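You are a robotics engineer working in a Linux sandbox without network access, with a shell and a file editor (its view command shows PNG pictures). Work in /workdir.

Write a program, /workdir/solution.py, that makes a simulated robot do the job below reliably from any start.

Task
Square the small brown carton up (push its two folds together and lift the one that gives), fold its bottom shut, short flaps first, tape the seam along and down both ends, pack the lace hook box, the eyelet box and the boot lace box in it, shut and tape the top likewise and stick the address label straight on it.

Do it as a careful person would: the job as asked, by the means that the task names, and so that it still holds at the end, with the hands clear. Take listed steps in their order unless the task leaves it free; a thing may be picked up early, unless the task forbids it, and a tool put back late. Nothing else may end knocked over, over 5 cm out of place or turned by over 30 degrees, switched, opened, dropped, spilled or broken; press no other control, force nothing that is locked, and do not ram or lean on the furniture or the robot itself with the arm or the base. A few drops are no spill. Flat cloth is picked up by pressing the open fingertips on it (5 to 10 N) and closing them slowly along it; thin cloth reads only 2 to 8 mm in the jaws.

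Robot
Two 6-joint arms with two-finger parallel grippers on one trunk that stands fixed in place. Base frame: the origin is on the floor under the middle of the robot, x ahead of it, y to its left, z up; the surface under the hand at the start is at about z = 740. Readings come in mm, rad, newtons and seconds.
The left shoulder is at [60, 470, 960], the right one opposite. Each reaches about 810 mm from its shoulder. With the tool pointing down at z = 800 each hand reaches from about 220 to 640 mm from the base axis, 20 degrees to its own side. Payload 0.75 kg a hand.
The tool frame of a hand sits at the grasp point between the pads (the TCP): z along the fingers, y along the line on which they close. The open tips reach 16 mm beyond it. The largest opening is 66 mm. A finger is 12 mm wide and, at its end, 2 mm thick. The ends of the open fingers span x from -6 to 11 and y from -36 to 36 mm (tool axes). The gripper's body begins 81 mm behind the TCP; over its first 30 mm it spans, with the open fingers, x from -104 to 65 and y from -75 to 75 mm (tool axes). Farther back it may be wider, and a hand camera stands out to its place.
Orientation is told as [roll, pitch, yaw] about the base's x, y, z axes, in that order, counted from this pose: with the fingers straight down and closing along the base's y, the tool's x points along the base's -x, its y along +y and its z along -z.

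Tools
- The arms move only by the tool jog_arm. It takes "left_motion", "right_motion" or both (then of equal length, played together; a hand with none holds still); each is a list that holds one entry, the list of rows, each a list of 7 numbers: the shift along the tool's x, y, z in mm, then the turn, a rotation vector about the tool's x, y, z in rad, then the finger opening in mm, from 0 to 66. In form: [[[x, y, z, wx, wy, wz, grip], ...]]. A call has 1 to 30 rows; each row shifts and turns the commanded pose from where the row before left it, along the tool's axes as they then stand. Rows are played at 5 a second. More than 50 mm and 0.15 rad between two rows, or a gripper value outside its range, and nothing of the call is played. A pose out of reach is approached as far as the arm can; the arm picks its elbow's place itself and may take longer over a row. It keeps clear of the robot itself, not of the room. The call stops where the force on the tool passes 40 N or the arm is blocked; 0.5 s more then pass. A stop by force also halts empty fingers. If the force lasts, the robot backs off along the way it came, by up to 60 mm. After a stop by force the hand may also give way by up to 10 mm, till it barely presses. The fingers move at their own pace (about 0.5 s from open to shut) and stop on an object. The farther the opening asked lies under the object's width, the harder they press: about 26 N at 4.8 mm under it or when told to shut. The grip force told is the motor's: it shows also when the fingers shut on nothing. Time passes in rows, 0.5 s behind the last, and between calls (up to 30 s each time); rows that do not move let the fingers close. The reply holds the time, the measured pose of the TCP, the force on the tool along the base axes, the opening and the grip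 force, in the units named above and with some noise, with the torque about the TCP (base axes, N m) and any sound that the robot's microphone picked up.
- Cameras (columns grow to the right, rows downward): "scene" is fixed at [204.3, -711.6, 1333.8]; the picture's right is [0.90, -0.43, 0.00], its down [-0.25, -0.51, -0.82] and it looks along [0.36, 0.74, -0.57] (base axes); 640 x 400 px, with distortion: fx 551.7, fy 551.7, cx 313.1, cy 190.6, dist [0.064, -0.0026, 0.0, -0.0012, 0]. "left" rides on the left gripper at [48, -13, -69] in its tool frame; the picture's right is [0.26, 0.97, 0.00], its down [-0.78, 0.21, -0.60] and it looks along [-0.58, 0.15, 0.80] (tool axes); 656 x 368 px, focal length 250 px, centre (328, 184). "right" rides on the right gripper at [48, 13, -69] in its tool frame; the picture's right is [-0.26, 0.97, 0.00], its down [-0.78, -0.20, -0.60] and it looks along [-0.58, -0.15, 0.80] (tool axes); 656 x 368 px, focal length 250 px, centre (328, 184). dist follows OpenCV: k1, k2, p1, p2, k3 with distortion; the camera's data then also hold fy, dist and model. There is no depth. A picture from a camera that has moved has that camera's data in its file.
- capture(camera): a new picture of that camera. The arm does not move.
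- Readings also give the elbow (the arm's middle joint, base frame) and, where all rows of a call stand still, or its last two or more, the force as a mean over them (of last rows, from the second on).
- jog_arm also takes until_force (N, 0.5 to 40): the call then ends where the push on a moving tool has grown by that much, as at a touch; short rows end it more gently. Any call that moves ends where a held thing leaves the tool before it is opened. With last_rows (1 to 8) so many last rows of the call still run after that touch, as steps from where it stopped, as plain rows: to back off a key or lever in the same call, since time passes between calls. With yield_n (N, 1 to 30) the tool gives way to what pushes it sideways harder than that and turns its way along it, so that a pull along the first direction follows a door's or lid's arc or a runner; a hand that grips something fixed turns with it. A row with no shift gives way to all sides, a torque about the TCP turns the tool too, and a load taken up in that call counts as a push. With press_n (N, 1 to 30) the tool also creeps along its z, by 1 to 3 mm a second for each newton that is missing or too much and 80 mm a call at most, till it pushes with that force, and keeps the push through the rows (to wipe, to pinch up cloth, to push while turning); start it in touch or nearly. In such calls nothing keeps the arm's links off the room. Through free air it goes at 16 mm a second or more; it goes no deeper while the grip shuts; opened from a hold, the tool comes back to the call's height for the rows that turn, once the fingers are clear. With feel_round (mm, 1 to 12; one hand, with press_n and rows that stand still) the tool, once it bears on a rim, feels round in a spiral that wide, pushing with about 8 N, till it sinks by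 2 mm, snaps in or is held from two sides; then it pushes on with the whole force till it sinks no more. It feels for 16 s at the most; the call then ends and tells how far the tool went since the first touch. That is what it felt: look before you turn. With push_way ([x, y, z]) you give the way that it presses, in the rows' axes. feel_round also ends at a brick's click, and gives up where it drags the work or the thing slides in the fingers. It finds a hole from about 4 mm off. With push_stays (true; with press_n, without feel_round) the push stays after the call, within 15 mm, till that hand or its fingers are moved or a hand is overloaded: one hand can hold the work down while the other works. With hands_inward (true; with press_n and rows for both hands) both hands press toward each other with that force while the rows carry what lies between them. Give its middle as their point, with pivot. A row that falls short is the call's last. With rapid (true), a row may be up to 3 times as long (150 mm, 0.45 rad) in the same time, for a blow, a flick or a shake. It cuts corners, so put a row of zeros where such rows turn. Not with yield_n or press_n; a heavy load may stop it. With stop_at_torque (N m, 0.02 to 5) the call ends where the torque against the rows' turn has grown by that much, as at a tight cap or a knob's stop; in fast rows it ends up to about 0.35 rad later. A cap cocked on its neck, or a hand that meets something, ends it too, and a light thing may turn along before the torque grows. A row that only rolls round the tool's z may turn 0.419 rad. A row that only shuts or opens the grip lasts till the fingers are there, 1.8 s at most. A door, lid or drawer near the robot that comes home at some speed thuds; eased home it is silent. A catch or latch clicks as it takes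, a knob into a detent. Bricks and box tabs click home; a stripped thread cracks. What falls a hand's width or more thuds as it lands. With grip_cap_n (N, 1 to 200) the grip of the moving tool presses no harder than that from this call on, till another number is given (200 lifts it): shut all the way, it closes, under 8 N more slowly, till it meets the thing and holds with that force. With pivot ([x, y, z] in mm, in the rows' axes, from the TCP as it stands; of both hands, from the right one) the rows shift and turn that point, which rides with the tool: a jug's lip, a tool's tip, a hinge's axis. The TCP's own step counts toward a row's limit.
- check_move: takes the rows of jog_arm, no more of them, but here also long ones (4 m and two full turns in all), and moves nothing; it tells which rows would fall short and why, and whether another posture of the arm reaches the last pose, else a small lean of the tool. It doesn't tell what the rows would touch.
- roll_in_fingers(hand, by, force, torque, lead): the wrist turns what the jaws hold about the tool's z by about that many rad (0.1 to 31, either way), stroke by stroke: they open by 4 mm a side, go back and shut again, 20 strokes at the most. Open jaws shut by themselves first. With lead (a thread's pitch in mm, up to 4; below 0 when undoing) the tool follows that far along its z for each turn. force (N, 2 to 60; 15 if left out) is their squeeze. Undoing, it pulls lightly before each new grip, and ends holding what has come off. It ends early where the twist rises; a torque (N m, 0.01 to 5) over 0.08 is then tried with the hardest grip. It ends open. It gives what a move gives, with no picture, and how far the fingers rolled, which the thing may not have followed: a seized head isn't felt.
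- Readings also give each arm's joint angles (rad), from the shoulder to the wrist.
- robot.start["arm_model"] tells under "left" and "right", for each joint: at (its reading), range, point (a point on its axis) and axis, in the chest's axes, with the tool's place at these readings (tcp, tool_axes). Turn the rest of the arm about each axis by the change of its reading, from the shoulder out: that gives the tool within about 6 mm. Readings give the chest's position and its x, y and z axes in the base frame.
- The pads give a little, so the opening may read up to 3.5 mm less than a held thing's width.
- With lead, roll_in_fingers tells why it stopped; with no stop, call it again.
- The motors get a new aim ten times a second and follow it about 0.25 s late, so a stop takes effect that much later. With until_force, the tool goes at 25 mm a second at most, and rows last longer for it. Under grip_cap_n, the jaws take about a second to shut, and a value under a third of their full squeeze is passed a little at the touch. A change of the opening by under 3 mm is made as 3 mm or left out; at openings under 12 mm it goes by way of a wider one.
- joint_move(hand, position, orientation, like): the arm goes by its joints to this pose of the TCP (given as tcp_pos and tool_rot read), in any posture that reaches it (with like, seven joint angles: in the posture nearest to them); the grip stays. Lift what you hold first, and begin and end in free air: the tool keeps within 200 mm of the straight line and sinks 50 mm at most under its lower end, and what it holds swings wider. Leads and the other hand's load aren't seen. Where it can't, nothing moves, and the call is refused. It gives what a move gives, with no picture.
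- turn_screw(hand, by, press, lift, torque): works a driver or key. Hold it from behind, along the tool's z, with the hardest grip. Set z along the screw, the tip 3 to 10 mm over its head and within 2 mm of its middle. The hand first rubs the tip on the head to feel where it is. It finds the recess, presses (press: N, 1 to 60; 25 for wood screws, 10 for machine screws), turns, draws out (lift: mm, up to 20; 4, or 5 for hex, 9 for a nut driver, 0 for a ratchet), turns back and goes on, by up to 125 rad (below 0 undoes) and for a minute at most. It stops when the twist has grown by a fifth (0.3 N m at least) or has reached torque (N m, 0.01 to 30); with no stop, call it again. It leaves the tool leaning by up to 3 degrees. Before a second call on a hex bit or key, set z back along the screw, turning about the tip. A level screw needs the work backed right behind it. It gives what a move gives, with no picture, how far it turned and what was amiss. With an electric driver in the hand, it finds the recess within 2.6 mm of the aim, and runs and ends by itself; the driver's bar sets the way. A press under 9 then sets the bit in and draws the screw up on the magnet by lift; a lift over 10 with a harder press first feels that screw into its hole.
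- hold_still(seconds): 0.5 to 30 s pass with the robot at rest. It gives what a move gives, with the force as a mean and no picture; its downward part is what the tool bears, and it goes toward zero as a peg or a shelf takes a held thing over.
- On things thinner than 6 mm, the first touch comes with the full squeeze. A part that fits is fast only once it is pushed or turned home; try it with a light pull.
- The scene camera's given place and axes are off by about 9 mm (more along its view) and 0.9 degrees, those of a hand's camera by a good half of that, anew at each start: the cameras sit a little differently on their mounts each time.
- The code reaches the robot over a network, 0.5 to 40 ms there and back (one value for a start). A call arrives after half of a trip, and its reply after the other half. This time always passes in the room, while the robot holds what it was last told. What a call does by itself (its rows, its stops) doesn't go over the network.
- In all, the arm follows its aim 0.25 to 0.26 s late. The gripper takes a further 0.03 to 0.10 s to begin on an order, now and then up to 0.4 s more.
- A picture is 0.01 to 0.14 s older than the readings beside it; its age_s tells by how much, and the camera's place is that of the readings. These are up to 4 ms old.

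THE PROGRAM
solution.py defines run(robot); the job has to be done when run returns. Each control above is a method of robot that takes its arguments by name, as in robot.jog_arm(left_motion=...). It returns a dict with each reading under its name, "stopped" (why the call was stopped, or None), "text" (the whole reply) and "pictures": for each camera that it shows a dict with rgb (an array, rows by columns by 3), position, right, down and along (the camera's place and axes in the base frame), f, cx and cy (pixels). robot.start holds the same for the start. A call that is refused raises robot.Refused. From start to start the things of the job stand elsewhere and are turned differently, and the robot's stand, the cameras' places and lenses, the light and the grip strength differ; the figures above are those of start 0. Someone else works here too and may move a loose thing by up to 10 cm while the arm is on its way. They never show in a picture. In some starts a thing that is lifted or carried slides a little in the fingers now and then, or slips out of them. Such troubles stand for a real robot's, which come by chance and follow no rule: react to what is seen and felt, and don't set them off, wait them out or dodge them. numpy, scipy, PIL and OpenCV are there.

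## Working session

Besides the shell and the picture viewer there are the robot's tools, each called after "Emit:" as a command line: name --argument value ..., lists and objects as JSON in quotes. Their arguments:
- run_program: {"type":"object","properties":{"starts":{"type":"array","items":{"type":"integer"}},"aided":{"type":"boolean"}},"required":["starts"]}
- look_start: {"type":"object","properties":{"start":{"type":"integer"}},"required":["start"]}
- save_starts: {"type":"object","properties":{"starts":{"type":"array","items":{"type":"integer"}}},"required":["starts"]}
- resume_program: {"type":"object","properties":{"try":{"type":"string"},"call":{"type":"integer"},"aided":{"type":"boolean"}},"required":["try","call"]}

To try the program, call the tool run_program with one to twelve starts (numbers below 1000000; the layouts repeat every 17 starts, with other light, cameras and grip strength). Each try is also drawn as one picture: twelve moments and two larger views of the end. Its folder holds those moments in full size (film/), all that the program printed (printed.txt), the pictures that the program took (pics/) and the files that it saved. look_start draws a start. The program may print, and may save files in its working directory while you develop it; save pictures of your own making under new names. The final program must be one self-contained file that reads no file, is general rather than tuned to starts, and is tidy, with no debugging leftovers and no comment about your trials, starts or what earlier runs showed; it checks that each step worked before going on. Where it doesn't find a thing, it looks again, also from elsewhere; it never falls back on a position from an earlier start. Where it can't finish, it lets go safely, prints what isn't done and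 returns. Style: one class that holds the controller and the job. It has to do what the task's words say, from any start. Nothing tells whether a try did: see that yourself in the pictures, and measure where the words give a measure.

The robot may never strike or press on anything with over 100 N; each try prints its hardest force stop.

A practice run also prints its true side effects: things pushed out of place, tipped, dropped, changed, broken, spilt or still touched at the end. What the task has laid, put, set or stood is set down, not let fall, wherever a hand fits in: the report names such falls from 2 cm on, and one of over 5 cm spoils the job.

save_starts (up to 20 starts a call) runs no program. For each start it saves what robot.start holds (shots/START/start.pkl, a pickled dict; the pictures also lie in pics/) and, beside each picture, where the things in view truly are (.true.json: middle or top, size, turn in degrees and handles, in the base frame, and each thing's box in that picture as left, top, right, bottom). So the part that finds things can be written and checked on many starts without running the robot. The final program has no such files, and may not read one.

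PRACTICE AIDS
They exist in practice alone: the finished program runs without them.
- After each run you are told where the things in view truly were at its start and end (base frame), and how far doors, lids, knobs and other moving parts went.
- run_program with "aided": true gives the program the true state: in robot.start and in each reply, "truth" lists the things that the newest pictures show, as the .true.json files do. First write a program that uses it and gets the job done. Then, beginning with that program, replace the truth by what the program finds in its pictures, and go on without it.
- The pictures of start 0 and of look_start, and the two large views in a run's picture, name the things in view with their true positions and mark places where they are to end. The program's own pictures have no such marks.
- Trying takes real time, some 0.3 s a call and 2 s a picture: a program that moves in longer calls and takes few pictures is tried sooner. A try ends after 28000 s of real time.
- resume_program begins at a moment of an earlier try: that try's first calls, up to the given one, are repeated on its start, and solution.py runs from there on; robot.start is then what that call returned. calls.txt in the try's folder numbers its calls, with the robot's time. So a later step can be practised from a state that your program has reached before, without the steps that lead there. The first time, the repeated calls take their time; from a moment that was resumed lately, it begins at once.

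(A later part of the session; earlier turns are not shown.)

```bash
cd /workdir && cat src/60_shut.py
```

```text
    # ---------------------------------------------------------------------------------------------------- flaps

    def by_carton(self, along, across, up=0):
        """A point by the standing carton: from the middle of its upper creases toward its far end, left and up."""
        carton = self.things['carton']
        x, y, yaw, corner = carton.at[:4]
        return np.r_[x, y, carton.rim + up] + along * level(yaw) + across * level(yaw + corner)

    def on_flap(self, flap, angle, radius, axes, aside=0, gap=0):
        """The pose with the fingertips on the outside of a flap (right, far, left, near) that is folded this far."""
        inward = level(self.things['carton'].at[2] + 90 + 90 * flap)
        crease = self.by_carton(*((0, -SHORT), (LONG, 0), (0, SHORT), (-LONG, 0))[flap], -CARD * (flap % 2))
        face = blend(-inward, Z, angle)
        gap += CARD + 5 * abs(axes[:, 0] @ face)
        return tip_at(crease + aside * np.cross(inward, Z) + radius * blend(Z, inward, angle) + gap * face, axes)

    def pushing(self, flap, angle, dips, roll, aside=0, gap=0):
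        """The pose of a hand that folds a flap from behind; it dips more steeply as the flap goes down."""
        axes = pointing(self.things['carton'].at[2] + 90 + 90 * flap, np.interp(angle, (0, 90), dips), roll)
        return self.on_flap(flap, angle, np.interp(angle, (0, 90), ((57, 52, 48, 52)[flap], 47)), axes, aside, gap)

    def face_flaps(self, pushers, opening):
        """Bring each hand behind its flap; gives for each its pose as a function of the flap's angle."""
        poses = {}
        for hand, (flap, aside, *choices) in pushers.items():
            first = min(self.things['carton'].at[4 + flap], 0)

            def way(dips, roll):
                behind = self.pushing(flap, first, dips, roll, aside, 30)
                return [shifted(behind, 40 * Z), behind] + [self.pushing(flap, a, dips, roll, aside) for a in (0, 50, 100)]

            dips, roll = self.prepare(hand, ((choice, way(*choice)) for choice in product(*choices)), ['carton'], opening)
            poses[hand] = partial(self.pushing, flap, dips=dips, roll=roll, aside=aside)
        self.move(**{hand: poses[hand](min(self.things['carton'].at[4 + pushers[hand][0]], 0), gap=12) for hand in poses})
        self.settle(*poses)
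        return poses

    def fold_both(self, poses, left, right):
        """Fold two flaps at once, each from one angle to another; one that is right down is also pressed on."""
        count = int(max(np.ptp(left), np.ptp(right)) / 5) + 2
        self.play(**{hand: [(*poses[hand](a), -np.interp(a, (98, 100), (0, 7)) * Z) for a in np.linspace(*span, count)]
                     for hand, span in (('left', left), ('right', right))})

    def start_short_flaps(self):
        """Fold both short flaps in at once, since one hand alone would only push the empty carton away."""
        poses = self.face_flaps(SHORT_PUSHERS, 40)
        self.fold_both(poses, (0, 95), (0, 95))
        self.wait(3)
        self.fold_both(poses, (95, 35), (95, 35))
        self.things['carton'].at[[5, 7]] = 50
        for hand in SIDE:
            self.withdraw(hand, 70)
            self.park(hand)
        self.inspect('carton', 'right', 'left')
        if min(self.things['carton'].at[[5, 7]]) < 20:
            raise RuntimeError('a short flap still stands')

    def crease_short_flap(self, flap):
        """Fold a short flap in and squeeze it toward its wall, so far that it springs back only to level."""
        carton = self.things['carton']

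        def pose(side, opening, inside, up):
            point = self.by_carton((2 - flap) * (LONG - inside + opening / 2), 20 * side, up - CARD)
            return tip_at(point, pointing(carton.at[2] + 90 * side, 83))

        ways = ((side, [pose(side, *station) for station in [(12, -34, 85), *CREASING]]) for side in (1, -1))
        side = self.prepare('right', ways, ['carton'], 12)
        self.move(right=pose(side, *CREASING[0]))
        self.settle('right')
        for station in CREASING[1:]:
            self.arm['right'].grip = float(station[0])
            self.move(5, right=pose(side, *station))
        self.fingers('right', 19)
        squeeze = self.wait(15)['right_grasp_force']
        self.fingers('right', 66)
        self.nudge('right', 40 * Z, 6)
        self.nudge('right', 90 * Z)
        if squeeze < 0.7:
            raise RuntimeError('the fingers missed the short flap')
        carton.at[4 + flap] = 90

    def crease_short_flaps(self):
        for flap, hands in ((1, ['right']), (3, SIDE)):
            self.crease_short_flap(flap)
            self.inspect('carton', *hands)

    def holding(self, along, across, up, heading, force=0):
        """The pose of the open left fingertips on the shut long flaps."""
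        axes = pointing(self.things['carton'].at[2] - 90 + heading, 35)
        return (*tip_at(self.by_carton(along, across, up), axes, FINGERTIP + 5 * X), -force * Z)

    def shut_long_flaps(self):
        """Fold the long flaps down, and leave the left hand on them with a fingertip on each."""
        carton = self.things['carton']
        poses = self.face_flaps(LONG_PUSHERS, 50)
        lead = 'left' if carton.at[6] > 30 > carton.at[4] else 'right'
        first = 35 if max(carton.at[[4, 6]]) < 30 else 10
        self.fold_both(poses, (0, first), (0, first))
        if max(np.linalg.norm(self.miss(hand)) for hand in SIDE) > 19:
            self.fold_both(poses, (first, -10), (first, -10))
            self.caught = True
            raise RuntimeError('a long flap catches on a short one')
        for leading, following in (((first, 70), (first, 20)), ((70, 100), (20, 15)), ((100, 100), (15, 98))):
            self.fold_both(poses, **{lead: leading, other(lead): following})
        self.arm['left'].grip = 66.0
        self.move(8, left=self.holding(-45, 14, 0, -22))
        self.move(5, left=self.holding(*ON_SEAM))
        self.move(5, 4, left=self.holding(*ON_SEAM, 20))
        carton.at[4:8] = 90
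        self.withdraw('right', 100)
        views = [self.peek('right', self.by_carton(0, 0, -40), carton.at[2] + 45, 45, 330), self.snap('scene')]
        before = self.by_carton(0, 0)
        seen = self.recognise('carton', views, carton.at)
        carton.at[5:8] = 90
        if not seen or self.flaps_open() or abs((self.by_carton(0, 0) - before) @ level(carton.at[2] + 90)) > 28:
            raise RuntimeError('the long flaps are not held shut')

    # --------------------------------------------------------------------------------------------------- taping

    def place_of(self, name):
        at = self.things[name].at
        return np.r_[at[:2], at[3]], yawed(at[2])

    def take_up(self, hand, name, grip, weight=0):
        """Note that the hand now holds a thing; grip is the tool's pose in the thing's axes."""
        arm = self.arm[hand]
        arm.held, arm.grasp = (name, self.things.pop(name)), grip
        thing = arm.held[1]
        points = (dots((thing.bulk or thing.shape)(np.zeros(4))) - grip[0]) @ grip[1]
        points = points[np.linalg.norm(points, axis=1) > 30]
        arm.spheres = np.c_[points, np.full(len(points), 3)][::len(points) // 150 + 1]
        arm.loads = [((GUN_ROLL - grip[0]) @ grip[1], weight * Z)]

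    def put_down(self, hand):
        """Note that the hand holds its thing no longer; gives the thing."""
        arm = self.arm[hand]
        (name, thing), arm.held = arm.held, None
        arm.spheres, arm.loads, arm.tip = np.zeros((0, 4)), [], FINGERTIP
        self.things[name] = thing
        return thing

    def gun_way(self, back):
        """How the right hand comes down on the lying gun and goes on till its body pushes the handle's end."""
        place, offsets = self.place_of('tape gun'), ([-back, 0, 75], [-8, 0, 12], [-4, 0, 0], [18, 0, 0], [10, 0, 90])
        return [absolute(place, (GUN_GRIP + off, pointing(0, 35))) for off in offsets]

    def fetch_gun(self):
        """Take the gun so that the handle's end comes to bear under the gripper's body when it is lifted."""
        arm = self.arm['right']
        _, near, astride, pushed, above = self.reach_for('right', 'tape gun', self.gun_way, [(24,), (14,), (6,)], 54)
        self.move(right=near)
        self.settle('right')
        self.move(5, right=astride)
        self.move(5, right=pushed)
        ahead = self.place_of('tape gun')[1][:, 0]
        self.nudge('right', (self.miss('right') @ ahead - 7.5) * ahead, 3)
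        self.settle('right', within=1)
        if not 16 < self.fingers('right', 0) < 28:
            raise RuntimeError("the fingers missed the gun's handle")
        if self.gun_home is None:
            self.gun_home = self.things['tape gun'].at
        self.take_up('right', 'tape gun', GUN_GRASP, GUN_WEIGHT)
        arm.tip, self.aside = (GUN_ROLLER - GUN_GRIP) @ arm.grasp[1], -3
        self.move(12, right=above)

    def rolling(self, along, up, pitch, load=0, press=0):
        """The pose that has the gun's roller at this place on the seam's line, with the gun's nose down by pitch.

        Load 1 is a firm push toward the far end, press a force downward; the hand turns against the twist that
        they give the gun in the fingers.
        """
        yaw, lever = self.things['carton'].at[2], spin(1, np.radians(pitch)) @ UPRIGHT @ (GUN_ROLLER - GUN_GRIP)
        twist = GUN_TWIST * (load + press / GUN_PUSH * lever[0] / lever[2])
        axes = yawed(yaw) @ spin(1, np.radians(pitch - twist)) @ UPRIGHT @ GUN_GRASP[1]
        roller = self.by_carton(along, self.aside, CARD + up)
        return roller - yawed(yaw) @ lever, axes, GUN_PUSH * load * level(yaw) - press * Z

    def far_way(self, pitch, up):
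        """The gun's way from behind the carton up its far wall and onto the top."""
        stations = (WALL + 28, 10, 64), (WALL + 12, up, pitch), (WALL, -9, pitch - 6, -1), (WALL + 4, 26, pitch - 6)
        return [self.rolling(*station)[:2] for station in stations]

    def near_way(self, pitch):
        """The gun's way along the top, down the near wall and away."""
        stations = ((82, 12, 63), (-88, 12, pitch + 3), (-WALL - 8, 16, pitch), (-WALL - 8, -20, pitch),
                    (-WALL, -52, pitch, 1), (-WALL - 12, -45, 48), (-WALL - 12, 45, 48))
        return [self.rolling(*station)[:2] for station in stations]

    def roll(self, *stations, step=6):
        for station in stations:
            self.move(step, 3, right=self.rolling(*station))

    def press_on(self, lifted, pressed, least, most):
        """Roll to the station pressed(load), ever more firmly, till tape is heard to pay out; gives that load, or 0.

        The gun may have shifted in the fingers, so the roller is also lifted and tried to either side of its aim.
        """
        rips, middle = self.heard.count('rip'), self.aside
        for load, aside in dict.fromkeys((min(max(load, least), most), aside) for load, aside in PRESSINGS):
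            if self.aside != middle + aside:
                self.roll(lifted)
                if self.heard.count('rip') == rips:
                    self.aside = middle + aside
                    self.roll(lifted)
            self.roll(pressed(load))
            if self.heard.count('rip') > rips:
                self.aside += 6 * np.sign(self.aside - middle)
                return load
        self.aside = middle
        return 0

    def roll_on_top(self, along, pitch):
        self.press_on((along, 20, pitch), lambda load: (along, 12, pitch, 0, 12 * load), 0.9, 1.1)

    def roll_on_wall(self, end, up, pitch, least):
        """Roll to this height on the far (1) or near (-1) wall; gives the load under which the tape stuck."""
        load = self.press_on((end * WALL, up, pitch), lambda load: (end * WALL, up, pitch, -end * load), least, 1.5)
        if not load:
            raise RuntimeError('the tape did not stick')
        return load

    def touch_wall(self, end, up, pitch):
        """Stick the tape to a wall; gives a load under which it goes on sticking."""
        load = max(self.roll_on_wall(end, up, pitch, 0.45) + 0.15, 0.9)
        self.roll((end * WALL, up, pitch, -end * load))
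        return load

    def start_tape(self):
        """Roll the tape up the far wall and onto the top."""
        carton = self.things['carton']
        ways = ((far, self.far_way(*far) + self.near_way(near)) for far in FAR_STARTS for near in NEAR_PITCHES)
        pitch, up = self.prepare('right', ways, ['carton', 'left'], enough=8)
        self.move(12, right=self.rolling(WALL + 12, up, pitch))
        self.settle('right')
        self.heard = ''
        load = self.touch_wall(1, up, pitch)
        self.aside += 6
        self.roll_on_wall(1, -9, pitch - 6, load)
        along = level(carton.at[2])
        carton.at[:2] += along[:2] * np.clip(self.miss('right') @ along, -15, 0)
        self.roll((WALL + 4, -9, pitch - 6), (WALL + 4, 26, pitch - 6), (84, 26, pitch - 6), step=8)
        self.roll_on_top(84, pitch - 6)
        if self.miss('right')[2] < -13:
            raise RuntimeError('the roller did not get onto the top')

    def round_near_edge(self, pitch):
        """Take the roller over the top's near edge; it stays high if the carton has been drawn along."""
        carton = self.things['carton']
        for _ in range(3):
            self.roll((-WALL - 8, 14, pitch))
            free = min(self.miss('right')[2], 9)
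            self.roll((-WALL - 8, -6, pitch))
            if self.miss('right')[2] < max(9, free + 5):
                return self.roll((-WALL - 6, -20, pitch))
            self.roll((-WALL - 8, 12, pitch))
            carton.at[:2] -= 12 * level(carton.at[2])[:2]
        raise RuntimeError('the roller did not get past the edge')

    def finish_tape(self):
        """With the left hand moved aside, roll the tape along the seam and down the near wall, and cut it there."""
        for station in ((-54, 2, 14, -25), (-45, 65, 20, -18), (0, 55, 20, 0)):
            self.move(12, left=self.holding(*station))
        self.move(6, left=self.holding(*BY_SEAM, 13))
        ways = ((pitch, self.near_way(pitch)) for pitch in NEAR_PITCHES)
        pitch = self.choose('right', ways, ['carton', 'left'], enough=6).choice or NEAR_PITCHES[-1]
        for along in (40, -3, -45, -88):
            self.roll_on_top(along, np.interp(along, (-88, -20, 82), (pitch + 3, 52, 63)))
        self.roll((-92, 16, pitch + 1))
        self.move(6, 3, left=self.holding(*BY_SEAM, 20))
        self.round_near_edge(pitch)
        load = self.touch_wall(-1, -22, pitch)
        self.torn = 'snap' in self.heard
        load = self.roll_on_wall(-1, -52, pitch, load)
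        for tipped in (50, 58, 66):
            if self.heard.rfind('rip') > self.heard.rfind('snap'):
                self.roll((-WALL, -52, tipped, load), step=5)
        self.roll((-WALL - 12, -45, 48), (-WALL - 12, 45, 48), step=12)
        self.move(6, left=self.holding(0, 55, 12, 0))
        self.withdraw('left')

    def return_gun(self):
        """Lay the gun down where it was first taken from."""
        at = self.gun_home
        rest = absolute((np.r_[at[:2], at[3]], yawed(at[2])), GUN_GRASP)
        self.travel('right', self.choose('right', [(None, [shifted(rest, 90 * Z), rest])], ['table']).start)
        self.set_down('right', rest, 24)
        self.put_down('right').at, self.gun_home = at, None
        self.fingers('right', 54)
        self.move(10, right=shifted(rest, yawed(at[2]) @ [-8, 0, 12]))
        self.move(right=shifted(rest, yawed(at[2]) @ [-10, 0, 85]))

    def taped(self):
        """Whether the flaps are shut and tape shows along the seam and down the ends, wherever a camera faces them."""
        views = self.inspect('carton', 'right', 'left', dip=35)
        yaw = self.things['carton'].at[2]
        stations = [(along, CARD, Z) for along in range(-90, 91, 45)]
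        stations += [(end * (LONG + CARD), -down, end * level(yaw)) for end in (1, -1) for down in (10, 28)]
        for along, up, normal in stations:
            points, contrasts = np.array([self.by_carton(along, across, up) for across in (-8, 8, -52, -44, 44, 52)]), []
            for view in views:
                lens = self.lens(view)
                pixels = self.project(view, lens, points).T[::-1]
                if unit(lens[0] - points[0]) @ normal > 0.4 and map_coordinates(view.bright, pixels, order=1).min() > 35:
                    amber = map_coordinates(cv2.blur(view.chroma[..., 0] - view.chroma[..., 1], (3, 3)), pixels, order=1)
                    contrasts.append(amber[:2].min() - np.median(amber[2:]))
            if max(contrasts, default=1) < 0.15:
                return False
        return not self.flaps_open()

    def flaps_open(self):
        return min(self.things['carton'].at[[4, 6]]) < 75

    def shut_and_tape(self):
        """Shut the flaps on top and tape them, as far as that is still to do."""
        if self.flaps_open() or self.torn or not self.taped():
            self.inspect('tape gun', 'right', dip=70, distance=330)
            if self.caught:
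                self.crease_short_flaps()
                self.caught = False
            self.shut_long_flaps()
            self.fetch_gun()
            self.start_tape()
            self.finish_tape()
            self.return_gun()
            self.park('left')
            if self.torn or not self.taped():
                raise RuntimeError('the tape does not run along the seam and down both ends in one piece')
        elif self.gun_home is not None:
            self.inspect('tape gun', 'right', dip=70, distance=330)
            self.fetch_gun()
            self.return_gun()

    # ---------------------------------------------------------------------------------------------- turning over

    def clamping(self, hand, spot, roll, part, lift, gap=0, force=0):
        """The pose of a hand on its long wall, when this part of the carton's half turn to the spot is done."""
        at = self.things['carton'].at
        yaw = at[2] + (spot[2] - at[2]) * part - 12 * np.sin(np.pi * part)
        inward = level(yaw + 90 * SIDE[hand])
        turned = turn(180 * part * level(yaw - 90))
        low = (brick((-LONG - CARD, 0, -FLAP - 36), (LONG + CARD, 0, 68.5)) @ (turned @ yawed(yaw)).T)[:, 2].min()
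        middle = np.r_[at[:2] + (spot[:2] - at[:2]) * part, TABLE - low + lift]
        wall, dip = middle - inward * (SHORT + CARD + gap), 10 - 0.22 * lift
        if hand == 'left':
            return (*tip_at(wall, pointing(yaw - 90, dip, roll), FINGERTIP - 5 * X), force * inward)
        up = turn(roll * inward) @ turned[:, 2]
        axes = frame(blend(inward, -up, dip * (1 - 2 * part)), up)
        return (*tip_at(wall - inward * 5 * abs(axes[:, 0] @ inward), axes), force * inward)

    def turning_ways(self, spot, part=1):
        """For each hand, its opening and the ways in which it could do this part of the half turn."""
        def way(hand, roll):
            pose = partial(self.clamping, hand, spot, roll)
            turning = [pose(t, 22) for t in np.linspace(0, part, int(8 * part) + 1)]
            return [shifted(pose(0, 0, 25), 60 * Z), pose(0, 0, 25), *turning] + [pose(1, 0, 20)] * (part == 1)

        return [(hand, opening, [(roll, way(hand, roll)) for roll in rolls])
                for hand, opening, rolls in (('right', 56, CLAMP_ROLLS), ('left', 0, [0]))]

    def turn_over(self):
        """Clamp the carton between both hands and turn it end over end; the shut left fingers are its pivot."""
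        if self.things['carton'].shape is upturned_carton:
            spot = self.free_spot((*self.things['carton'].at[:2], TURNED_YAW), upright_carton, self.turning_ways)
            pose = {hand: partial(self.clamping, hand, spot, self.prepare(hand, ways, ['carton'], opening))
                    for hand, opening, ways in self.turning_ways(spot)}

            def both(*where):
                return {hand: pose[hand](*where) for hand in SIDE}

            self.move(**both(0, 0, 25))
            self.settle(*SIDE)
            self.move(8, **both(0, 0, 1))
            self.move(8, 4, **both(0, 0, 0, 18))
            self.move(5, **both(0, 22, 0, 18))
            self.play(**{hand: [pose[hand](t, 22, 0, 18) for t in np.linspace(0, 1, 46)] for hand in SIDE})
            lowering, clear = [(both(1, lift, 0, 18), both(1, lift)) for lift in (12, 7, 3, -1)], both(1, 0, 20)
            self.stands(upright_carton, spot, TABLE + CARD + 2 * HIGH - 1)
            for clamped, loose in lowering:
                self.move(4, **clamped)
                if max(self.miss(hand)[2] for hand in SIDE) > 9:
                    break
            self.move(4, 3, **loose)
            self.move(10, **clear)
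            for hand in SIDE:
                self.nudge(hand, 130 * Z)
        self.inspect('carton', 'right', 'left')
```

```bash
cd /workdir && cat src/30_vision.py src/40_survey.py
```

```text
    # -------------------------------------------------------------------------------------------------- pictures

    def snap(self, camera):
        """A new picture, freed of distortion and of the camera's colour cast."""
        picture = self.robot.capture(camera=camera)['pictures'][camera]
        rgb = picture['rgb']
        place = picture['position'], np.c_[picture['right'], picture['down'], picture['along']]
        view = Record(camera=camera, f=picture['f'], centre=np.array([picture['cx'], picture['cy']]), scores={},
                      weight=1.0 if camera in SIDE else 0.35)
        if 'dist' in picture:
            matrix = np.array([[view.f, 0, picture['cx']], [0, picture['fy'], picture['cy']], [0, 0, 1]])
            rgb = cv2.undistort(rgb, matrix, np.array(picture['dist']), None, matrix * [1, view.f / picture['fy'], 1])
        if camera in SIDE:
            p, axes = self.read_pose(camera)
            point, turned = self.nominal.setdefault(camera, (axes.T @ (place[0] - p), axes.T @ place[1]))
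            view.q = self.read_joints(camera, tip_at(place[0], place[1] @ turned.T, point))
        self.nominal.setdefault(camera, place)
        smooth = cv2.GaussianBlur(rgb.astype(np.float32), (0, 0), 0.8) + 4
        view.chroma, view.bright = np.log(smooth[..., [0, 2]] / smooth[..., [1]]), smooth.max(2)
        mat = (view.chroma[..., 0] < -0.1) & (view.chroma[..., 1] < 0.05) & (view.bright > 60) & (view.bright < 250)
        known = self.mat_colour.setdefault(camera, [])
        view.white = 1.2 * np.median(view.bright[mat]) if mat.mean() > 0.03 else 190
        if mat.mean() > 0.03:
            known.append(np.median(view.chroma[mat], 0))
        view.chroma -= np.median(known, 0) if known else (-0.25, -0.2)
        return view

    def lens(self, view):
        """Where the camera truly was, and its axes."""
        mount, (p, axes) = self.mount[view.camera], self.nominal[view.camera]
        p, axes = p + mount[:3], turn(mount[3:]) @ axes
        if view.camera == 'scene':
            return p, axes
        tcp, tool = forward(view.camera, view.q + self.arm[view.camera].offset)
        return tcp + tool @ p, tool @ axes

    @staticmethod
    def project(view, lens, points):
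        local = (points - lens[0]) @ lens[1]
        return view.centre + view.f * local[..., :2] / np.maximum(local[..., 2:], 1)

    @staticmethod
    def evidence(view, colours):
        """For each pixel: 1 where it has one of the colours, -1 where it has not, 0 where the dark robot may be."""
        if colours not in view.scores:
            away = {name: np.min([np.hypot(view.chroma[..., 0] - a, view.chroma[..., 1] - b) for a, b in shades], 0)
                    for name, shades in COLOURS.items()}
            light, score = view.bright / view.white, -1

            def nearness(names):
                own, rest = ([away[name] for name in away if (name in names) == wanted] for wanted in (True, False))
                return np.clip((np.min(rest, 0) - np.min(own, 0)) / 0.25, -1, 1)

            grey = nearness({'white'})
            if set(colours) - {'white'}:
                score = nearness(set(colours) - {'white'}) * np.clip((view.bright - 32) / 22, 0, 1)
                score *= np.where(grey > 0, np.clip(10 * light - 4.5, 0, 1), 1)
            if 'white' in colours:
                score = np.maximum(score, np.minimum(grey, np.clip((light - 0.92) / 0.2, -(len(colours) == 1), 1)))
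            view.scores[colours] = score.astype(np.float32)
        return view.scores[colours]

    def outlines(self, view, lens, parts):
        """The outline of each part in the picture, and each of its corners as a mix of the part's points."""
        found = []
        for part in parts:
            depth, mix = (part - lens[0]) @ lens[1][:, 2] - 12, np.eye(len(part))
            if depth.min() < 0:
                i, j = np.nonzero((depth[:, None] >= 0) & (depth < 0))
                t = (depth[i] / (depth[i] - depth[j]))[:, None]
                mix = np.vstack([mix[depth >= 0], mix[i] * (1 - t) + mix[j] * t])
            pixels = self.project(view, lens, mix @ part).astype(np.float32)
            hull = cv2.convexHull(pixels, returnPoints=False)[:, 0] if len(mix) else []
            found.append((pixels[hull], mix[hull]))
        return found

    @staticmethod
    def silhouette(view, outlines):
        mask = np.zeros(view.bright.shape, np.uint8)
        for pixels, _ in outlines:
            if len(pixels):
                cv2.fillConvexPoly(mask, np.round(pixels * 8).astype(np.int32), 1, shift=3)
        return mask

    def share(self, views, colours, parts):
        """Of the pixels in which the parts should show, the share that has the colours."""
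        scores = np.concatenate([self.evidence(view, colours)[self.silhouette(
            view, self.outlines(view, self.lens(view), parts)) > 0] for view in views])
        return (scores > 0.3).sum() / max(20, (np.abs(scores) > 0.3).sum())

    def edges(self, view, colours, parts, reach):
        """Pair points on the silhouette's rim with the picture's edges within this many pixels of them."""
        lens, points = self.lens(view), np.vstack(parts)
        outlines, first, mixes, normals = self.outlines(view, lens, parts), 0, [np.zeros((0, len(points)))], [[0, 0]]
        for part, (pixels, mix) in zip(parts, outlines):
            for i in range(len(pixels)):
                side = pixels[i] - pixels[i - 1]
                count = int(min(np.hypot(*side) / 5 + 0.6, 70))
                t = (np.arange(count)[:, None] + 0.5) / max(count, 1)
                mixes.append(np.zeros((count, len(points))))
                mixes[-1][:, first:first + len(part)] = mix[i - 1] * (1 - t) + mix[i] * t
                normals += [np.array([side[1], -side[0]]) / (np.hypot(*side) + 1e-9)] * count
            first += len(part)
        mix, normal = np.vstack(mixes), np.reshape(normals[1:], (-1, 2))
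        pixel = self.project(view, lens, mix @ points)
        rim = map_coordinates(self.silhouette(view, outlines), (pixel + 1.8 * normal).T[::-1], order=0, cval=1) == 0
        mix, normal, pixel = mix[rim], normal[rim], pixel[rim]
        offsets = np.arange(-reach - 3, reach + 3.1, 0.5)
        line = pixel[:, None] + normal[:, None] * offsets[:, None]
        profile = map_coordinates(self.evidence(view, colours), line.T[::-1], order=1).T
        window = np.lib.stride_tricks.sliding_window_view(profile, 13, axis=1)
        inner, outer = window[..., :5].mean(2), window[..., 8:].mean(2)
        fall = np.minimum(inner, -outer)
        best = (fall - 0.25 * np.abs(offsets[6:-6]) / reach - 0.3 * np.abs(window[..., 6])).argmax(1)
        each = np.arange(len(best))
        good = fall[each, best] > 0.4
        crossing = offsets[6 + best] + 0.25 * np.clip(window[each, best, 2:11].sum(1), -4, 4)
        middle = window[:, window.shape[1] // 2]
        in_sight = good | (np.minimum(np.abs(middle[:, 1]), np.abs(middle[:, 11])) > 0.5)
        return Record(view=view, mix=mix[good], normal=normal[good], in_sight=in_sight.sum(),
                      level=((pixel * normal).sum(1) + crossing)[good])

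    def slips(self, edges, parts):
        """By how many pixels the rim of the parts lies off each edge."""
        pixels = self.project(edges.view, self.lens(edges.view), edges.mix @ np.vstack(parts))
        return (pixels * edges.normal).sum(1) - edges.level

    def align(self, views, colours, shape, guess, spread, reaches):
        """Fit a shape's parameters to the edges; gives them, and the share of the rim in sight that lies on one."""
        free, at = np.flatnonzero(spread), np.array(guess, float)
        scale = np.array(spread, float)[free]

        def residuals(values):
            at[free] = values
            parts = shape(at)
            slips = [self.slips(edges, parts) * edges.view.weight / max(1, reach / 5) for edges in paired]
            soft = np.concatenate(slips)
            return np.r_[np.sign(soft) * np.sqrt(np.log1p(soft ** 2)), 2 * (values - np.take(guess, free)) / scale]

        for reach in reaches:
            paired = [self.edges(view, colours, shape(at), reach) for view in views]
            at[free] = least_squares(residuals, at[free].copy(), x_scale=scale, diff_step=None, max_nfev=12).x
        close = sum((np.abs(self.slips(edges, shape(at))) < 2).sum() * edges.view.weight for edges in paired)
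        return at, close / max(25, sum(edges.in_sight * edges.view.weight for edges in paired))

    def climb(self, views, colours, shape, guess, spread):
        """Shift a shape's parameters step by step till it covers as much of its colours as it can; flaps also leap."""
        lenses = [self.lens(view) for view in views]

        def cover(at):
            parts = shape(at)
            return sum(view.weight * float(np.vdot(self.evidence(view, colours), self.silhouette(
                view, self.outlines(view, lens, parts)))) for view, lens in zip(views, lenses))

        at, best = np.array(guess, float), cover(guess)
        for size in (1, 0.5, 6, 3, 1, 0.5, 0.25, 0.12, 0.06):
            for _ in range(8):
                before = best
                for i, sign in product(np.flatnonzero(spread)[4 * (size > 1):], (1, -1)):
                    trial = at + np.eye(len(at))[i] * sign * size * spread[i]
                    trial[4:] = np.clip(trial[4:], -25, 90)
                    value = cover(trial)
                    if value > best + 15 * size:
                        at, best = trial, value
                if best == before:
                    break
        return at

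    def plan_view(self, views, colours, z):
        """The evidence as it falls on a level plane over the table, in cells of 5 mm; also the cells' places."""
        cells = np.stack(np.meshgrid(np.arange(160, 720, 5.0), np.arange(-800, 520, 5.0), [z], indexing='ij'), 3)[:, :, 0]
        seen = np.array([map_coordinates(self.evidence(view, colours), self.project(
            view, self.lens(view), cells).T[::-1], order=1).T for view in views])
        return seen.sum(0) / np.maximum(np.abs(seen).sum(0), 1), cells

    def scan(self, views, thing):
        """Search the table for the place and yaw at which a thing that shows all the marking colours fits best."""
        z = min(np.vstack(thing.shape(thing.at))[:, 2].max() - 3, TABLE + 80)
        seen, cells = self.plan_view(views, thing.colours, z)
        marked = [np.maximum(self.plan_view(views, (mark,), z)[0], 0) for mark in thing.marks]
        best = -np.inf, thing.at
        for yaw in thing.yaws:
            inside = np.zeros((121, 121), np.uint8)
            for part in thing.shape(np.r_[0, 0, yaw, thing.at[3:]]):
                cv2.fillConvexPoly(inside, cv2.convexHull(np.round(part[:, 1::-1] / 5 + 60).astype(np.int32)), 1)
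            near = cv2.dilate(inside, np.ones((7, 7), np.uint8))
            match = cv2.filter2D(seen, -1, 1.5 * inside - 0.5 * near, borderType=cv2.BORDER_CONSTANT)
            for mark in marked:
                match *= np.minimum(1, cv2.filter2D(mark, -1, near / (0.15 * inside.sum())))
            if match.max() > best[0]:
                best = match.max(), np.r_[cells.reshape(-1, 3)[match.argmax(), :2], yaw, thing.at[3:]]
        return best[1]

    def measure(self, views, thing, guess):
        """Fit a thing to the views, starting from a guess; gives the fit and its support."""
        rough = np.maximum(self.climb(views, thing.colours, thing.shape, guess, thing.spread), thing.least)
        at, support = self.align(views, thing.colours, thing.shape, rough, thing.spread, (7, 4, 3))
        return np.maximum(at, thing.least), support

    def vantage(self, hand, target, azimuth, dip, distance, roll=0):
        """The pose from which the hand's camera sees the target in this direction, clear of the fingers."""
        axes = pointing(azimuth, dip, roll) @ spin(1, np.radians(14))
        return tip_at(target - distance * pointing(azimuth, dip)[:, 2], axes, np.array([48, 13 * SIDE[hand], -69]))

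    def peek(self, hand, target, azimuth, dip, distance):
        """A picture of the target from as near to this direction and distance as the arm gets."""
        changes = product((0, 15, -15, 35, -35, 60, -60, 90, -90), (0, 12, -12, 25, -25), (0, 40, -40, 90, 160),
                          (0, 30, -30, 70, -70))
        ranked = sorted(changes, key=lambda change: np.abs(change) @ [1, 1.2, 0.35, 0.5])
        self.prepare(hand, ((None, [self.vantage(hand, target, azimuth + a, dip + b, distance + c, roll)])
                            for a, b, c, roll in ranked), enough=20)
        return self.snap(hand)

    # ---------------------------------------------------------------------------------------------------- survey

    def calibration_poses(self, hand, count):
        """Joint angles, as different from each other as can be, at which the hand's camera sees the flat carton."""
        carton, obstacles, usable = self.things['carton'].at, self.obstacles(), []
        for _ in range(2500):
            target = np.r_[carton[:2], TABLE] + yawed(carton[2]) @ self.random.uniform([-70, -80, 0], [210, 80, 0])
            pose = self.vantage(hand, target, *self.random.uniform([-180, 35, 200, -180], [180, 90, 430, 180]))
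            q = inverse(hand, [pose], self.random.choice([1, -1]))
            if np.isfinite(q).all() and abs(q[0, 4]) > 0.3 and self.room(hand, q, obstacles)[0] > 25:
                usable.append(q[0])
        usable, chosen = np.array(usable), [self.arm[hand].goal]
        for _ in range(count):
            nearest = np.linalg.norm((usable[:, None] - chosen) * [2, 2, 2, 1, 1.5, 1], axis=2).min(1)
            chosen.append(usable[nearest.argmax()])
        for i in range(1, count):
            chosen[i:] = sorted(chosen[i:], key=lambda q: row_count(chosen[i - 1], q))
        return chosen[1:]

    def calibrate(self, views):
        """Find the joints' offsets and the cameras' mounts from views of the flat carton; gives the fit's support."""
        carton = self.things['carton']

        def shape(values):
            self.mount = dict(zip(self.mount, values[3:21].reshape(3, 6).copy()))
            for hand, offset in zip(SIDE, np.radians(values[21:]).reshape(2, 6)):
                arm = self.arm[hand]
                arm.goal, arm.offset = arm.goal + offset - arm.offset, offset
            return carton.shape(np.r_[values[:3], carton.at[3]])

        spread = [40, 40, 8] + [15, 15, 15, 1.5, 1.5, 1.5] + [12, 12, 12, 1, 1, 1] * 2 + [2, 1, 1, 5, 5, 5] * 2
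        values, support = self.align(views, carton.colours, shape, np.r_[carton.at[:3], np.zeros(30)], spread,
                                     (45, 30, 20, 12, 7, 4, 3))
        shape(values)
        carton.at[:3] = values[:3]
        return support

    def overview(self, hand, spread=0):
        """Pictures of a hand's half of the table, taken from a little elsewhere if a spread is given."""
        side, views = SIDE[hand], []
        for x, y in product((320, 490), [170 if hand == 'left' else -500]):
            target = np.r_[[x, y] + self.random.normal(0, spread, 2), TABLE + 30]
            views.append(self.peek(hand, target, side * self.random.normal(12, spread), 70, 370))
        return views

    def add(self, name, shape, at, marks=(), more=(), spread=(12, 12, 8, 0), yaws=range(-90, 90, 10), bulk=None):
        """Enter a thing: its shape, the parameters of that and their spread, its colours, and what it fills."""
        self.things[name] = Record(shape=shape, at=np.array(at, float), spread=spread, marks=marks, colours=marks + more,
                                   yaws=yaws, bulk=bulk, least=-np.inf)
        return self.things[name]

    def recognise(self, name, views, guess):
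        """Fit a thing to the views from this guess on, and take the fit if they bear it out."""
        thing = self.things[name]
        at, support = self.measure(views, thing, guess)
        share = self.share(views, thing.colours, thing.shape(at))
        if share > 0.6 and support > (max(0.1, 1.1 - share) if name in GOODS else 0.45):
            thing.at = at
        return thing.at is at

    def find(self, name, views, hand):
        """Search the table for a thing; if these views do not show it well, look again from elsewhere."""
        for attempt in range(4):
            if self.recognise(name, views, self.scan(views, self.things[name])):
                return
            views = self.overview(hand, 40) + (self.overview(other(hand), 40) if attempt else [])
        raise RuntimeError(f'the {name} was not found')

    def refresh(self, name, views, hand):
        """Measure a thing anew, or search for it if it has gone; gives how far it is from where it was thought."""
        thing = self.things[name]
        before = thing.at
        if not self.recognise(name, views, before):
            self.find(name, views, hand)
        return np.linalg.norm(thing.at[:2] - before[:2]) + 1.5 * abs(wrap(thing.at[2] - before[2], 180))

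    def inspect(self, name, *hands, dip=50, distance=380):
        """Measure a thing with these hands' cameras and the scene camera; gives the views."""
        middle, views = np.vstack(self.things[name].shape(self.things[name].at)).mean(0), []
        for hand in hands:
            views.append(self.peek(hand, middle, bearing(middle - shoulder(hand)), dip, distance))
            self.park(hand)
        views.append(self.snap('scene'))
        self.refresh(name, views, hands[0])
        return views

    def reach_for(self, hand, name, way, choices, opening, ignore=()):
        """Go to the start of the best way to a thing, and again as long as it is then seen elsewhere; gives the way."""
        for _ in range(4):
            choice = self.prepare(hand, ((choice, way(*choice)) for choice in choices), (name, *ignore), opening)
            goal = self.arm[hand].goal
            if self.refresh(name, [self.snap(hand)], hand) < 15 and self.arm[hand].goal is goal:
                return way(*choice)
        raise RuntimeError(f'the {name} does not stay in its place')

    def survey(self):
        """Calibrate on the flat carton, then find everything else."""
        self.add('unknown', resting([block((520, 1400, 85))]), (450, -100, 0, TABLE))
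        for camera in self.mount:
            self.snap(camera)
        for hand in SIDE:
            self.park(hand)
        carton = self.add('carton', lying_carton, (400, 0, 0, 2), ('card',), ('amber',), yaws=range(-175, 0, 5))
        for _ in range(3):
            views = [self.snap('scene')]
            self.find('carton', views, 'right')
            for hand in SIDE:
                for q in self.calibration_poses(hand, 11):
                    with suppress(RuntimeError):
                        self.travel(hand, q)
                        views.append(self.snap(hand))
                self.park(hand)
            views.append(self.snap('scene'))
            before, after = (self.measure([view], carton, carton.at)[0] for view in (views[0], views[-1]))
            if np.abs(before - after).max() < 4 and self.calibrate(views[:-1]) > 0.7:
                break
        else:
            raise RuntimeError('the cameras could not be calibrated')
        left, right = self.overview('left') + views[-1:], self.overview('right') + views[-1:]
        for name, (colour, size) in GOODS.items():
            self.add(name, resting([block(size)]), (400, 0, 0, TABLE + BOARD[2]), (colour, 'white'))
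            self.find(name, left, 'left')
        board = self.add('board', resting([block(BOARD)]), (400, 0, 0, TABLE), ('card',))
        board.at = self.measure(left, board, np.r_[self.things['eyelet box'].at[:3], TABLE])[0]
        self.add('label', resting([block(LABEL)]), (400, 0, 0, TABLE + FEEDER[2]), ('white',),
                 bulk=resting([block(LABEL), block(FEEDER, 25) - Z * FEEDER[2]]))
        self.find('label', left, 'left')
        self.add('tape gun', resting(GUN_BODY[:2]), (400, 0, 0, TABLE + 29), ('red', 'amber'), ('cloth',),
                 yaws=range(-60, 61, 10), bulk=resting(GUN_BODY))
        self.find('tape gun', right, 'right')
        del self.things['unknown']
```

```bash
cd /workdir && sed -n 130,262p src/50_square.py; sed -n 1,110p src/70_pack.py
```

```text
        while carton.at[3] < 84:
            if not heights:
                raise RuntimeError('the carton does not open square')
            for enough in (8, 6, 3, 0):
                if carton.at[3] < 60 and self.squaring_room(enough) < enough:
                    self.slide_flat()
            self.reach_for('left', 'carton', self.stop_way, STOPS, 0, ['table'])
            roll, = self.prepare('right', ((choice, self.hook_way(*choice)) for choice in ROLLS), ('carton', 'table'), 40)
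            if self.refresh('carton', [self.snap('right'), self.snap('left')], 'right') < 15:
                self.open_carton(roll, heights.pop(0))
            self.inspect('carton', 'right')

    def open_carton(self, roll, height):
        carton = self.things['carton']
        axes, angle = self.aim('left')[1], carton.at[3]
        self.move(left=self.lower_finger(-114, 12, axes, 2.5), right=self.hook(roll, angle, 11, 0, 8))
        self.settle(*SIDE)
        self.move(4, left=(*self.lower_finger(-112, 0, axes, 2.5), -5 * Z))
        self.move(4, left=self.lower_finger(-104, self.miss('left')[2] - 1, axes, 2.5))
        if angle > 8 or self.break_open(roll, height):
            self.move(5, left=self.aim('left'), right=self.hook(roll, angle if angle > 8 else 35, 0, -8))
            self.play(right=[self.hook(roll, a, 0, -7) for a in np.linspace(max(angle, 35), 82, 13)])
            if np.linalg.norm(self.miss('right')) > 18:
                self.play(right=[self.hook(roll, a, 0, -3) for a in range(77, 30, -5)])
                raise RuntimeError('the opening carton is caught on something')
            self.move(3, 4, right=self.leaning(roll, 81))
            carton.at[3] = 90
            self.nudge('left', 15 * unit(Z - axes[:, 2]))
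            self.withdraw('left', 190)
            self.play(right=[self.leaning(roll, a) for a in np.linspace(82, 138, 14)])
            self.wait(30)
            self.play(right=[self.hook(roll, a, 0, -9, np.interp(a, (70, 100, 130), (12, 0, -6)))
                             for a in range(125, 69, -5)])
            self.nudge('right', 40 * Z)
        else:
            self.withdraw('left')
        self.withdraw('right', 70)
        self.park('left')

    @staticmethod
    def pinch(crease, yaw, pitch, heading=0, aside=0, back=38):
        """The pose of the fingers on a long flap; it rises by this pitch from its crease, toward the carton's right."""
        axes = yawed(yaw - 90) @ spin(1, np.radians(pitch))
        return tip_at(crease + axes @ [-back, aside, 0], axes @ pointing(heading, 0, -90), 3 * X)

    @staticmethod
    def right_crease(spot, rim):
        return np.r_[spot[:2], rim] + (SHORT + CARD / 2) * level(spot[2] - 90)

    def free_spot(self, spot, shape, needs=lambda at: []):
        """The place near this one where the standing carton has room, and a way for each (hand, opening, ways)."""
        best, found = -np.inf, None
        for cost, shift in SHIFTS:
            at = np.r_[np.add(spot, shift), 90, np.zeros(4)]
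            if 10 - cost > best:
                room = min(10, self.leeway(shape(at), 'carton') - 5)
                for hand, opening, ways in needs(at) if room - cost > best else []:
                    if room - cost > best:
                        room = min(room, self.choose(hand, ways, ('carton', *SIDE), opening, room).room)
                if room > self.least_room() and room - cost > best:
                    best, found = room - cost, at
        if found is None:
            raise RuntimeError('there is no free place for the carton')
        return found

    def raising_way(self, heading, dip, spot=FOLDING_SPOT):
        """How the right hand takes the lying carton by its upper bottom flap and stands it on its top flaps.

        The carton is swung only in the air, since dragging it sideways would shut its soft creases again.
        """
        yaw = self.things['carton'].at[2] + 180
        crease = self.by_lying(0, 2 * SHORT + 1.5 * CARD) + HIGH * level(yaw + 90)
        end = self.right_crease(spot, TABLE + FLAP + 2 * HIGH)
        start, rest = self.pinch(crease, yaw, dip, heading), self.pinch(end, spot[2], 90, heading)
        lifted = crease + 115 * Z + 20 * level(yaw - 90)
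        swing = [self.pinch(lifted + (end + 60 * Z - lifted) * [t, t, t ** 4], yaw + (spot[2] - yaw) * t,
                            dip + (90 - dip) * t, heading) for t in np.linspace(0, 1, 8)]
        before = shifted(start, 62 * level(yaw + 90) - 3 * Z)
        return [shifted(before, 30 * Z), before, start, *swing, rest]

    def carry_by_flap(self, way):
        """Shut the fingers on a flap at the way's first pose, carry the carton along it and let go."""
        self.move(12, right=way[0])
        self.settle('right')
        if not 1 < self.fingers('right', 0) < 7:
            self.fingers('right', 44)
            self.nudge('right', -65 * way[0][1][:, 2], 12)
            raise RuntimeError('the fingers missed the flap')
        self.play(right=[pose for a, b in zip(way, way[1:-1]) for pose in between(a, b, 15, 4.5)])
        self.set_down('right', way[-1], 28)
        self.fingers('right', 36)

    def stand_up(self):
        """Stand the squared carton on its top flaps."""
        carton, spot = self.things['carton'], self.free_spot(FOLDING_SPOT, upturned_carton)
        way = self.reach_for('right', 'carton', self.raising_way, [(*choice, spot) for choice in RAISINGS], 52)
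        self.move(right=way[1])
        self.carry_by_flap(way[2:])
        spot[3] = carton.at[3]
        self.stands(upturned_carton, spot, TABLE + FLAP + 2 * HIGH)
        self.nudge('right', -80 * self.aim('right')[1][:, 2])
        self.inspect('carton', 'right', 'left')

    def stands(self, shape, at, rim):
        """Note that the carton now stands with open flaps, whose long creases are at this height."""
        self.add('carton', shape, at, ('card',), ('amber',), (12, 12, 6, 5, 15, 15, 15, 15), range(-30, 150, 10)).rim = rim

    def working_ways(self, at):
        """The tightest ways that the hands take at the carton if it stands here: in taping it and clamping it."""
        with self.supposing('carton', at):
            flap, aside, (dips,), (roll,) = LONG_PUSHERS['left']
            holding = self.pushing(flap, 100, dips, roll, aside), self.holding(*ON_SEAM), self.holding(*BY_SEAM)
            needs = [('right', 22, [(None, self.far_way(*FAR_STARTS[2]) + self.near_way(NEAR_PITCHES[-1]))]),
                     ('left', 66, [(None, [pose[:2] for pose in holding])])]
            if self.things['carton'].shape is upturned_carton:
                needs += self.turning_ways(np.r_[at[:2], TURNED_YAW], 0.15)
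            return needs

    def shift_carton(self, spot):
        """Lift the empty carton by a long flap and stand it on the free place nearest to the spot."""
        carton = self.things['carton']
        spot = self.free_spot(spot, carton.shape, self.working_ways)

        def way(heading):
            pitch = 90 - carton.at[4]
            start = self.pinch(self.right_crease(carton.at, carton.rim), carton.at[2], pitch, heading)
            end = self.pinch(self.right_crease(spot, carton.rim), spot[2], pitch, heading)
            return [shifted(start, -85 * start[1][:, 2]), start, shifted(start, 28 * Z), shifted(end, 28 * Z), end]

        self.carry_by_flap(self.reach_for('right', 'carton', way, [(0,), (15,), (-15,)], 36)[1:])
        carton.at[:3] = spot[:3]
        self.nudge('right', -80 * self.aim('right')[1][:, 2])
        self.inspect('carton', 'right', 'left')

    # -------------------------------------------------------------------------------------------------- packing

    def grasp_of(self, name, heading, dip, beyond, depth):
        """The tool's pose in a box's own axes, for a grasp across its width and this far beyond its middle."""
        return level(heading) * beyond + Z * (GOODS[name][1][2] - depth), pointing(heading, dip)

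    def picking_way(self, name, *grasp):
        pose = absolute(self.place_of(name), self.grasp_of(name, *grasp))
        return [shifted(pose, 15 * Z - 80 * pose[1][:, 2]), shifted(pose, 25 * Z), pose]

    def pick(self, hand, name, grasps):
        """Lift one of the goods with the best of these grasps."""
        _, over, grasp = self.reach_for(hand, name, partial(self.picking_way, name), grasps, 66)
        self.move(**{hand: over})
        self.settle(hand)
        self.move(8, **{hand: grasp})
        self.settle(hand)
        if not -6 < self.fingers(hand, 0) - GOODS[name][1][1] < 3:
            raise RuntimeError(f'the fingers missed the {name}')
        self.take_up(hand, name, relative(self.place_of(name), grasp))
        self.nudge(hand, 70 * Z, 15)

    def packing_grasps(self, name):
        return [(heading, *STOWAGE[name].grasp, -4) for heading in (0, 180)]

    def fitting(self, hand, name, grasps, enough):
        """Those of the grasps for which the hand has this much room."""
        return [grasp for grasp in grasps if self.choose(
            hand, [(None, self.picking_way(name, *grasp))], (name, *SIDE), 66, enough).room >= enough]

    def passing_place(self, name):
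        """A free place on the board or the table that both hands reach, and the left hand's grasps that fit it."""
        middle, axes = self.place_of('board')
        spots = [(*(middle + axes[:, 1] * off)[:2], bearing(axes[:, 0]), TABLE + BOARD[2]) for off in (-85, 85, 0)]
        spots += sorted(product(range(260, 560, 20), range(-100, 120, 20), (0, -30, 30, -60, 60), [TABLE]),
                        key=lambda spot: abs(spot[1] + 20) + abs(spot[2]) / 2 + abs(spot[0] - 300) / 8)
        for enough in (9, 4, 0):
            grasps = self.fitting('left', name, PASSING_GRASPS, enough)
            for at in np.array(spots, float) if grasps else []:
                with self.supposing(name, at):
                    below = ['board'] if at[3] > TABLE else []
                    if (self.leeway(self.things[name].shape(at), name, *below) > 2 * enough
                            and self.fitting('right', name, self.packing_grasps(name), enough + 4)
                            and self.fitting('left', name, grasps, enough)):
                        return at, self.fitting('left', name, grasps, enough)
        raise RuntimeError(f'there is no place to pass the {name} on')

    def lay_down(self, hand, at):
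        """Set the box in the hand down at this place and let go of it."""
        rest = absolute((np.r_[at[:2], at[3]], yawed(at[2])), self.arm[hand].grasp)
        self.prepare(hand, [(None, [shifted(rest, 70 * Z), shifted(rest, 20 * Z)])])
        self.set_down(hand, rest)
        self.put_down(hand).at = at
        self.fingers(hand, 66)
        self.nudge(hand, 90 * Z)

    def pass_on(self, name):
        """With the left hand, put one of the goods down where the right hand can take it."""
        at, grasps = self.passing_place(name)
        self.pick('left', name, grasps)
        self.lay_down('left', at)
        self.park('left')

    def pack(self, name):
        """Set one of the goods in the carton; it leans outward on the way, so that the hand clears the flaps."""
        carton, stow, (_, width, height) = self.things['carton'], STOWAGE[name], GOODS[name][1]
        self.inspect('carton', 'right', dip=65)
        if not self.fitting('right', name, self.packing_grasps(name), 6):
            self.pass_on(name)
        self.pick('right', name, self.packing_grasps(name))
        grasp = self.arm['right'].grasp
        ahead = bearing(grasp[1][:, 2])

        def pose(side, share, z, lean=0):
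            axes = turn(lean * level(carton.at[2] + 90)) @ yawed(carton.at[2] + 90 * side - ahead)
            middle = np.r_[self.by_carton(stow.along * share, stow.across * side * (share + 1) / 2)[:2], z + height / 2]
            return absolute((middle - axes[:, 2] * height / 2, axes), grasp)

        def way(side):
            floor = carton.rim - stow.depth
            return [pose(side, 0.3, carton.rim + FLAP + 25), pose(side, 0.3, carton.rim + 25),
                    pose(side, 1, max(floor + 14, carton.rim - 35), stow.lean), pose(side, 1, floor + 3, stow.lean)]

        over, mouth, inside, rest = way(self.prepare('right', ((side, way(side)) for side in (1, -1)), ['carton', 'table']))
        self.settle('right')
        self.move(15, right=mouth)
        self.move(10, right=inside)
        self.settle('right')
        self.move(5, right=rest)
        thing = self.put_down('right')
        thing.at = np.r_[self.by_carton(stow.along, stow.across)[:2], carton.at[2] + 90, carton.rim - stow.depth]
        self.fingers('right', width + 10)
        for station in (inside, mouth, over):
            self.move(12, right=station)
        self.check_packed(name)

    def check_packed(self, name):
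        """See the box in the carton, or else that it lies nowhere outside."""
        thing, carton = self.things[name], self.things['carton']
        views = [self.peek('right', self.by_carton(0, 0, -60), carton.at[2], 85, 300)]
        if self.share(views, thing.colours, thing.shape(self.measure(views, thing, thing.at)[0])) < 0.4:
            thing.at[3] = TABLE
            with suppress(RuntimeError):
                self.find(name, self.overview('right'), 'right')
            if np.linalg.norm(thing.at[:2] - carton.at[:2]) > LONG:
                raise RuntimeError(f'the {name} is not in the carton')
        del self.things[name]

    # ------------------------------------------------------------------------------------------------ labelling
```

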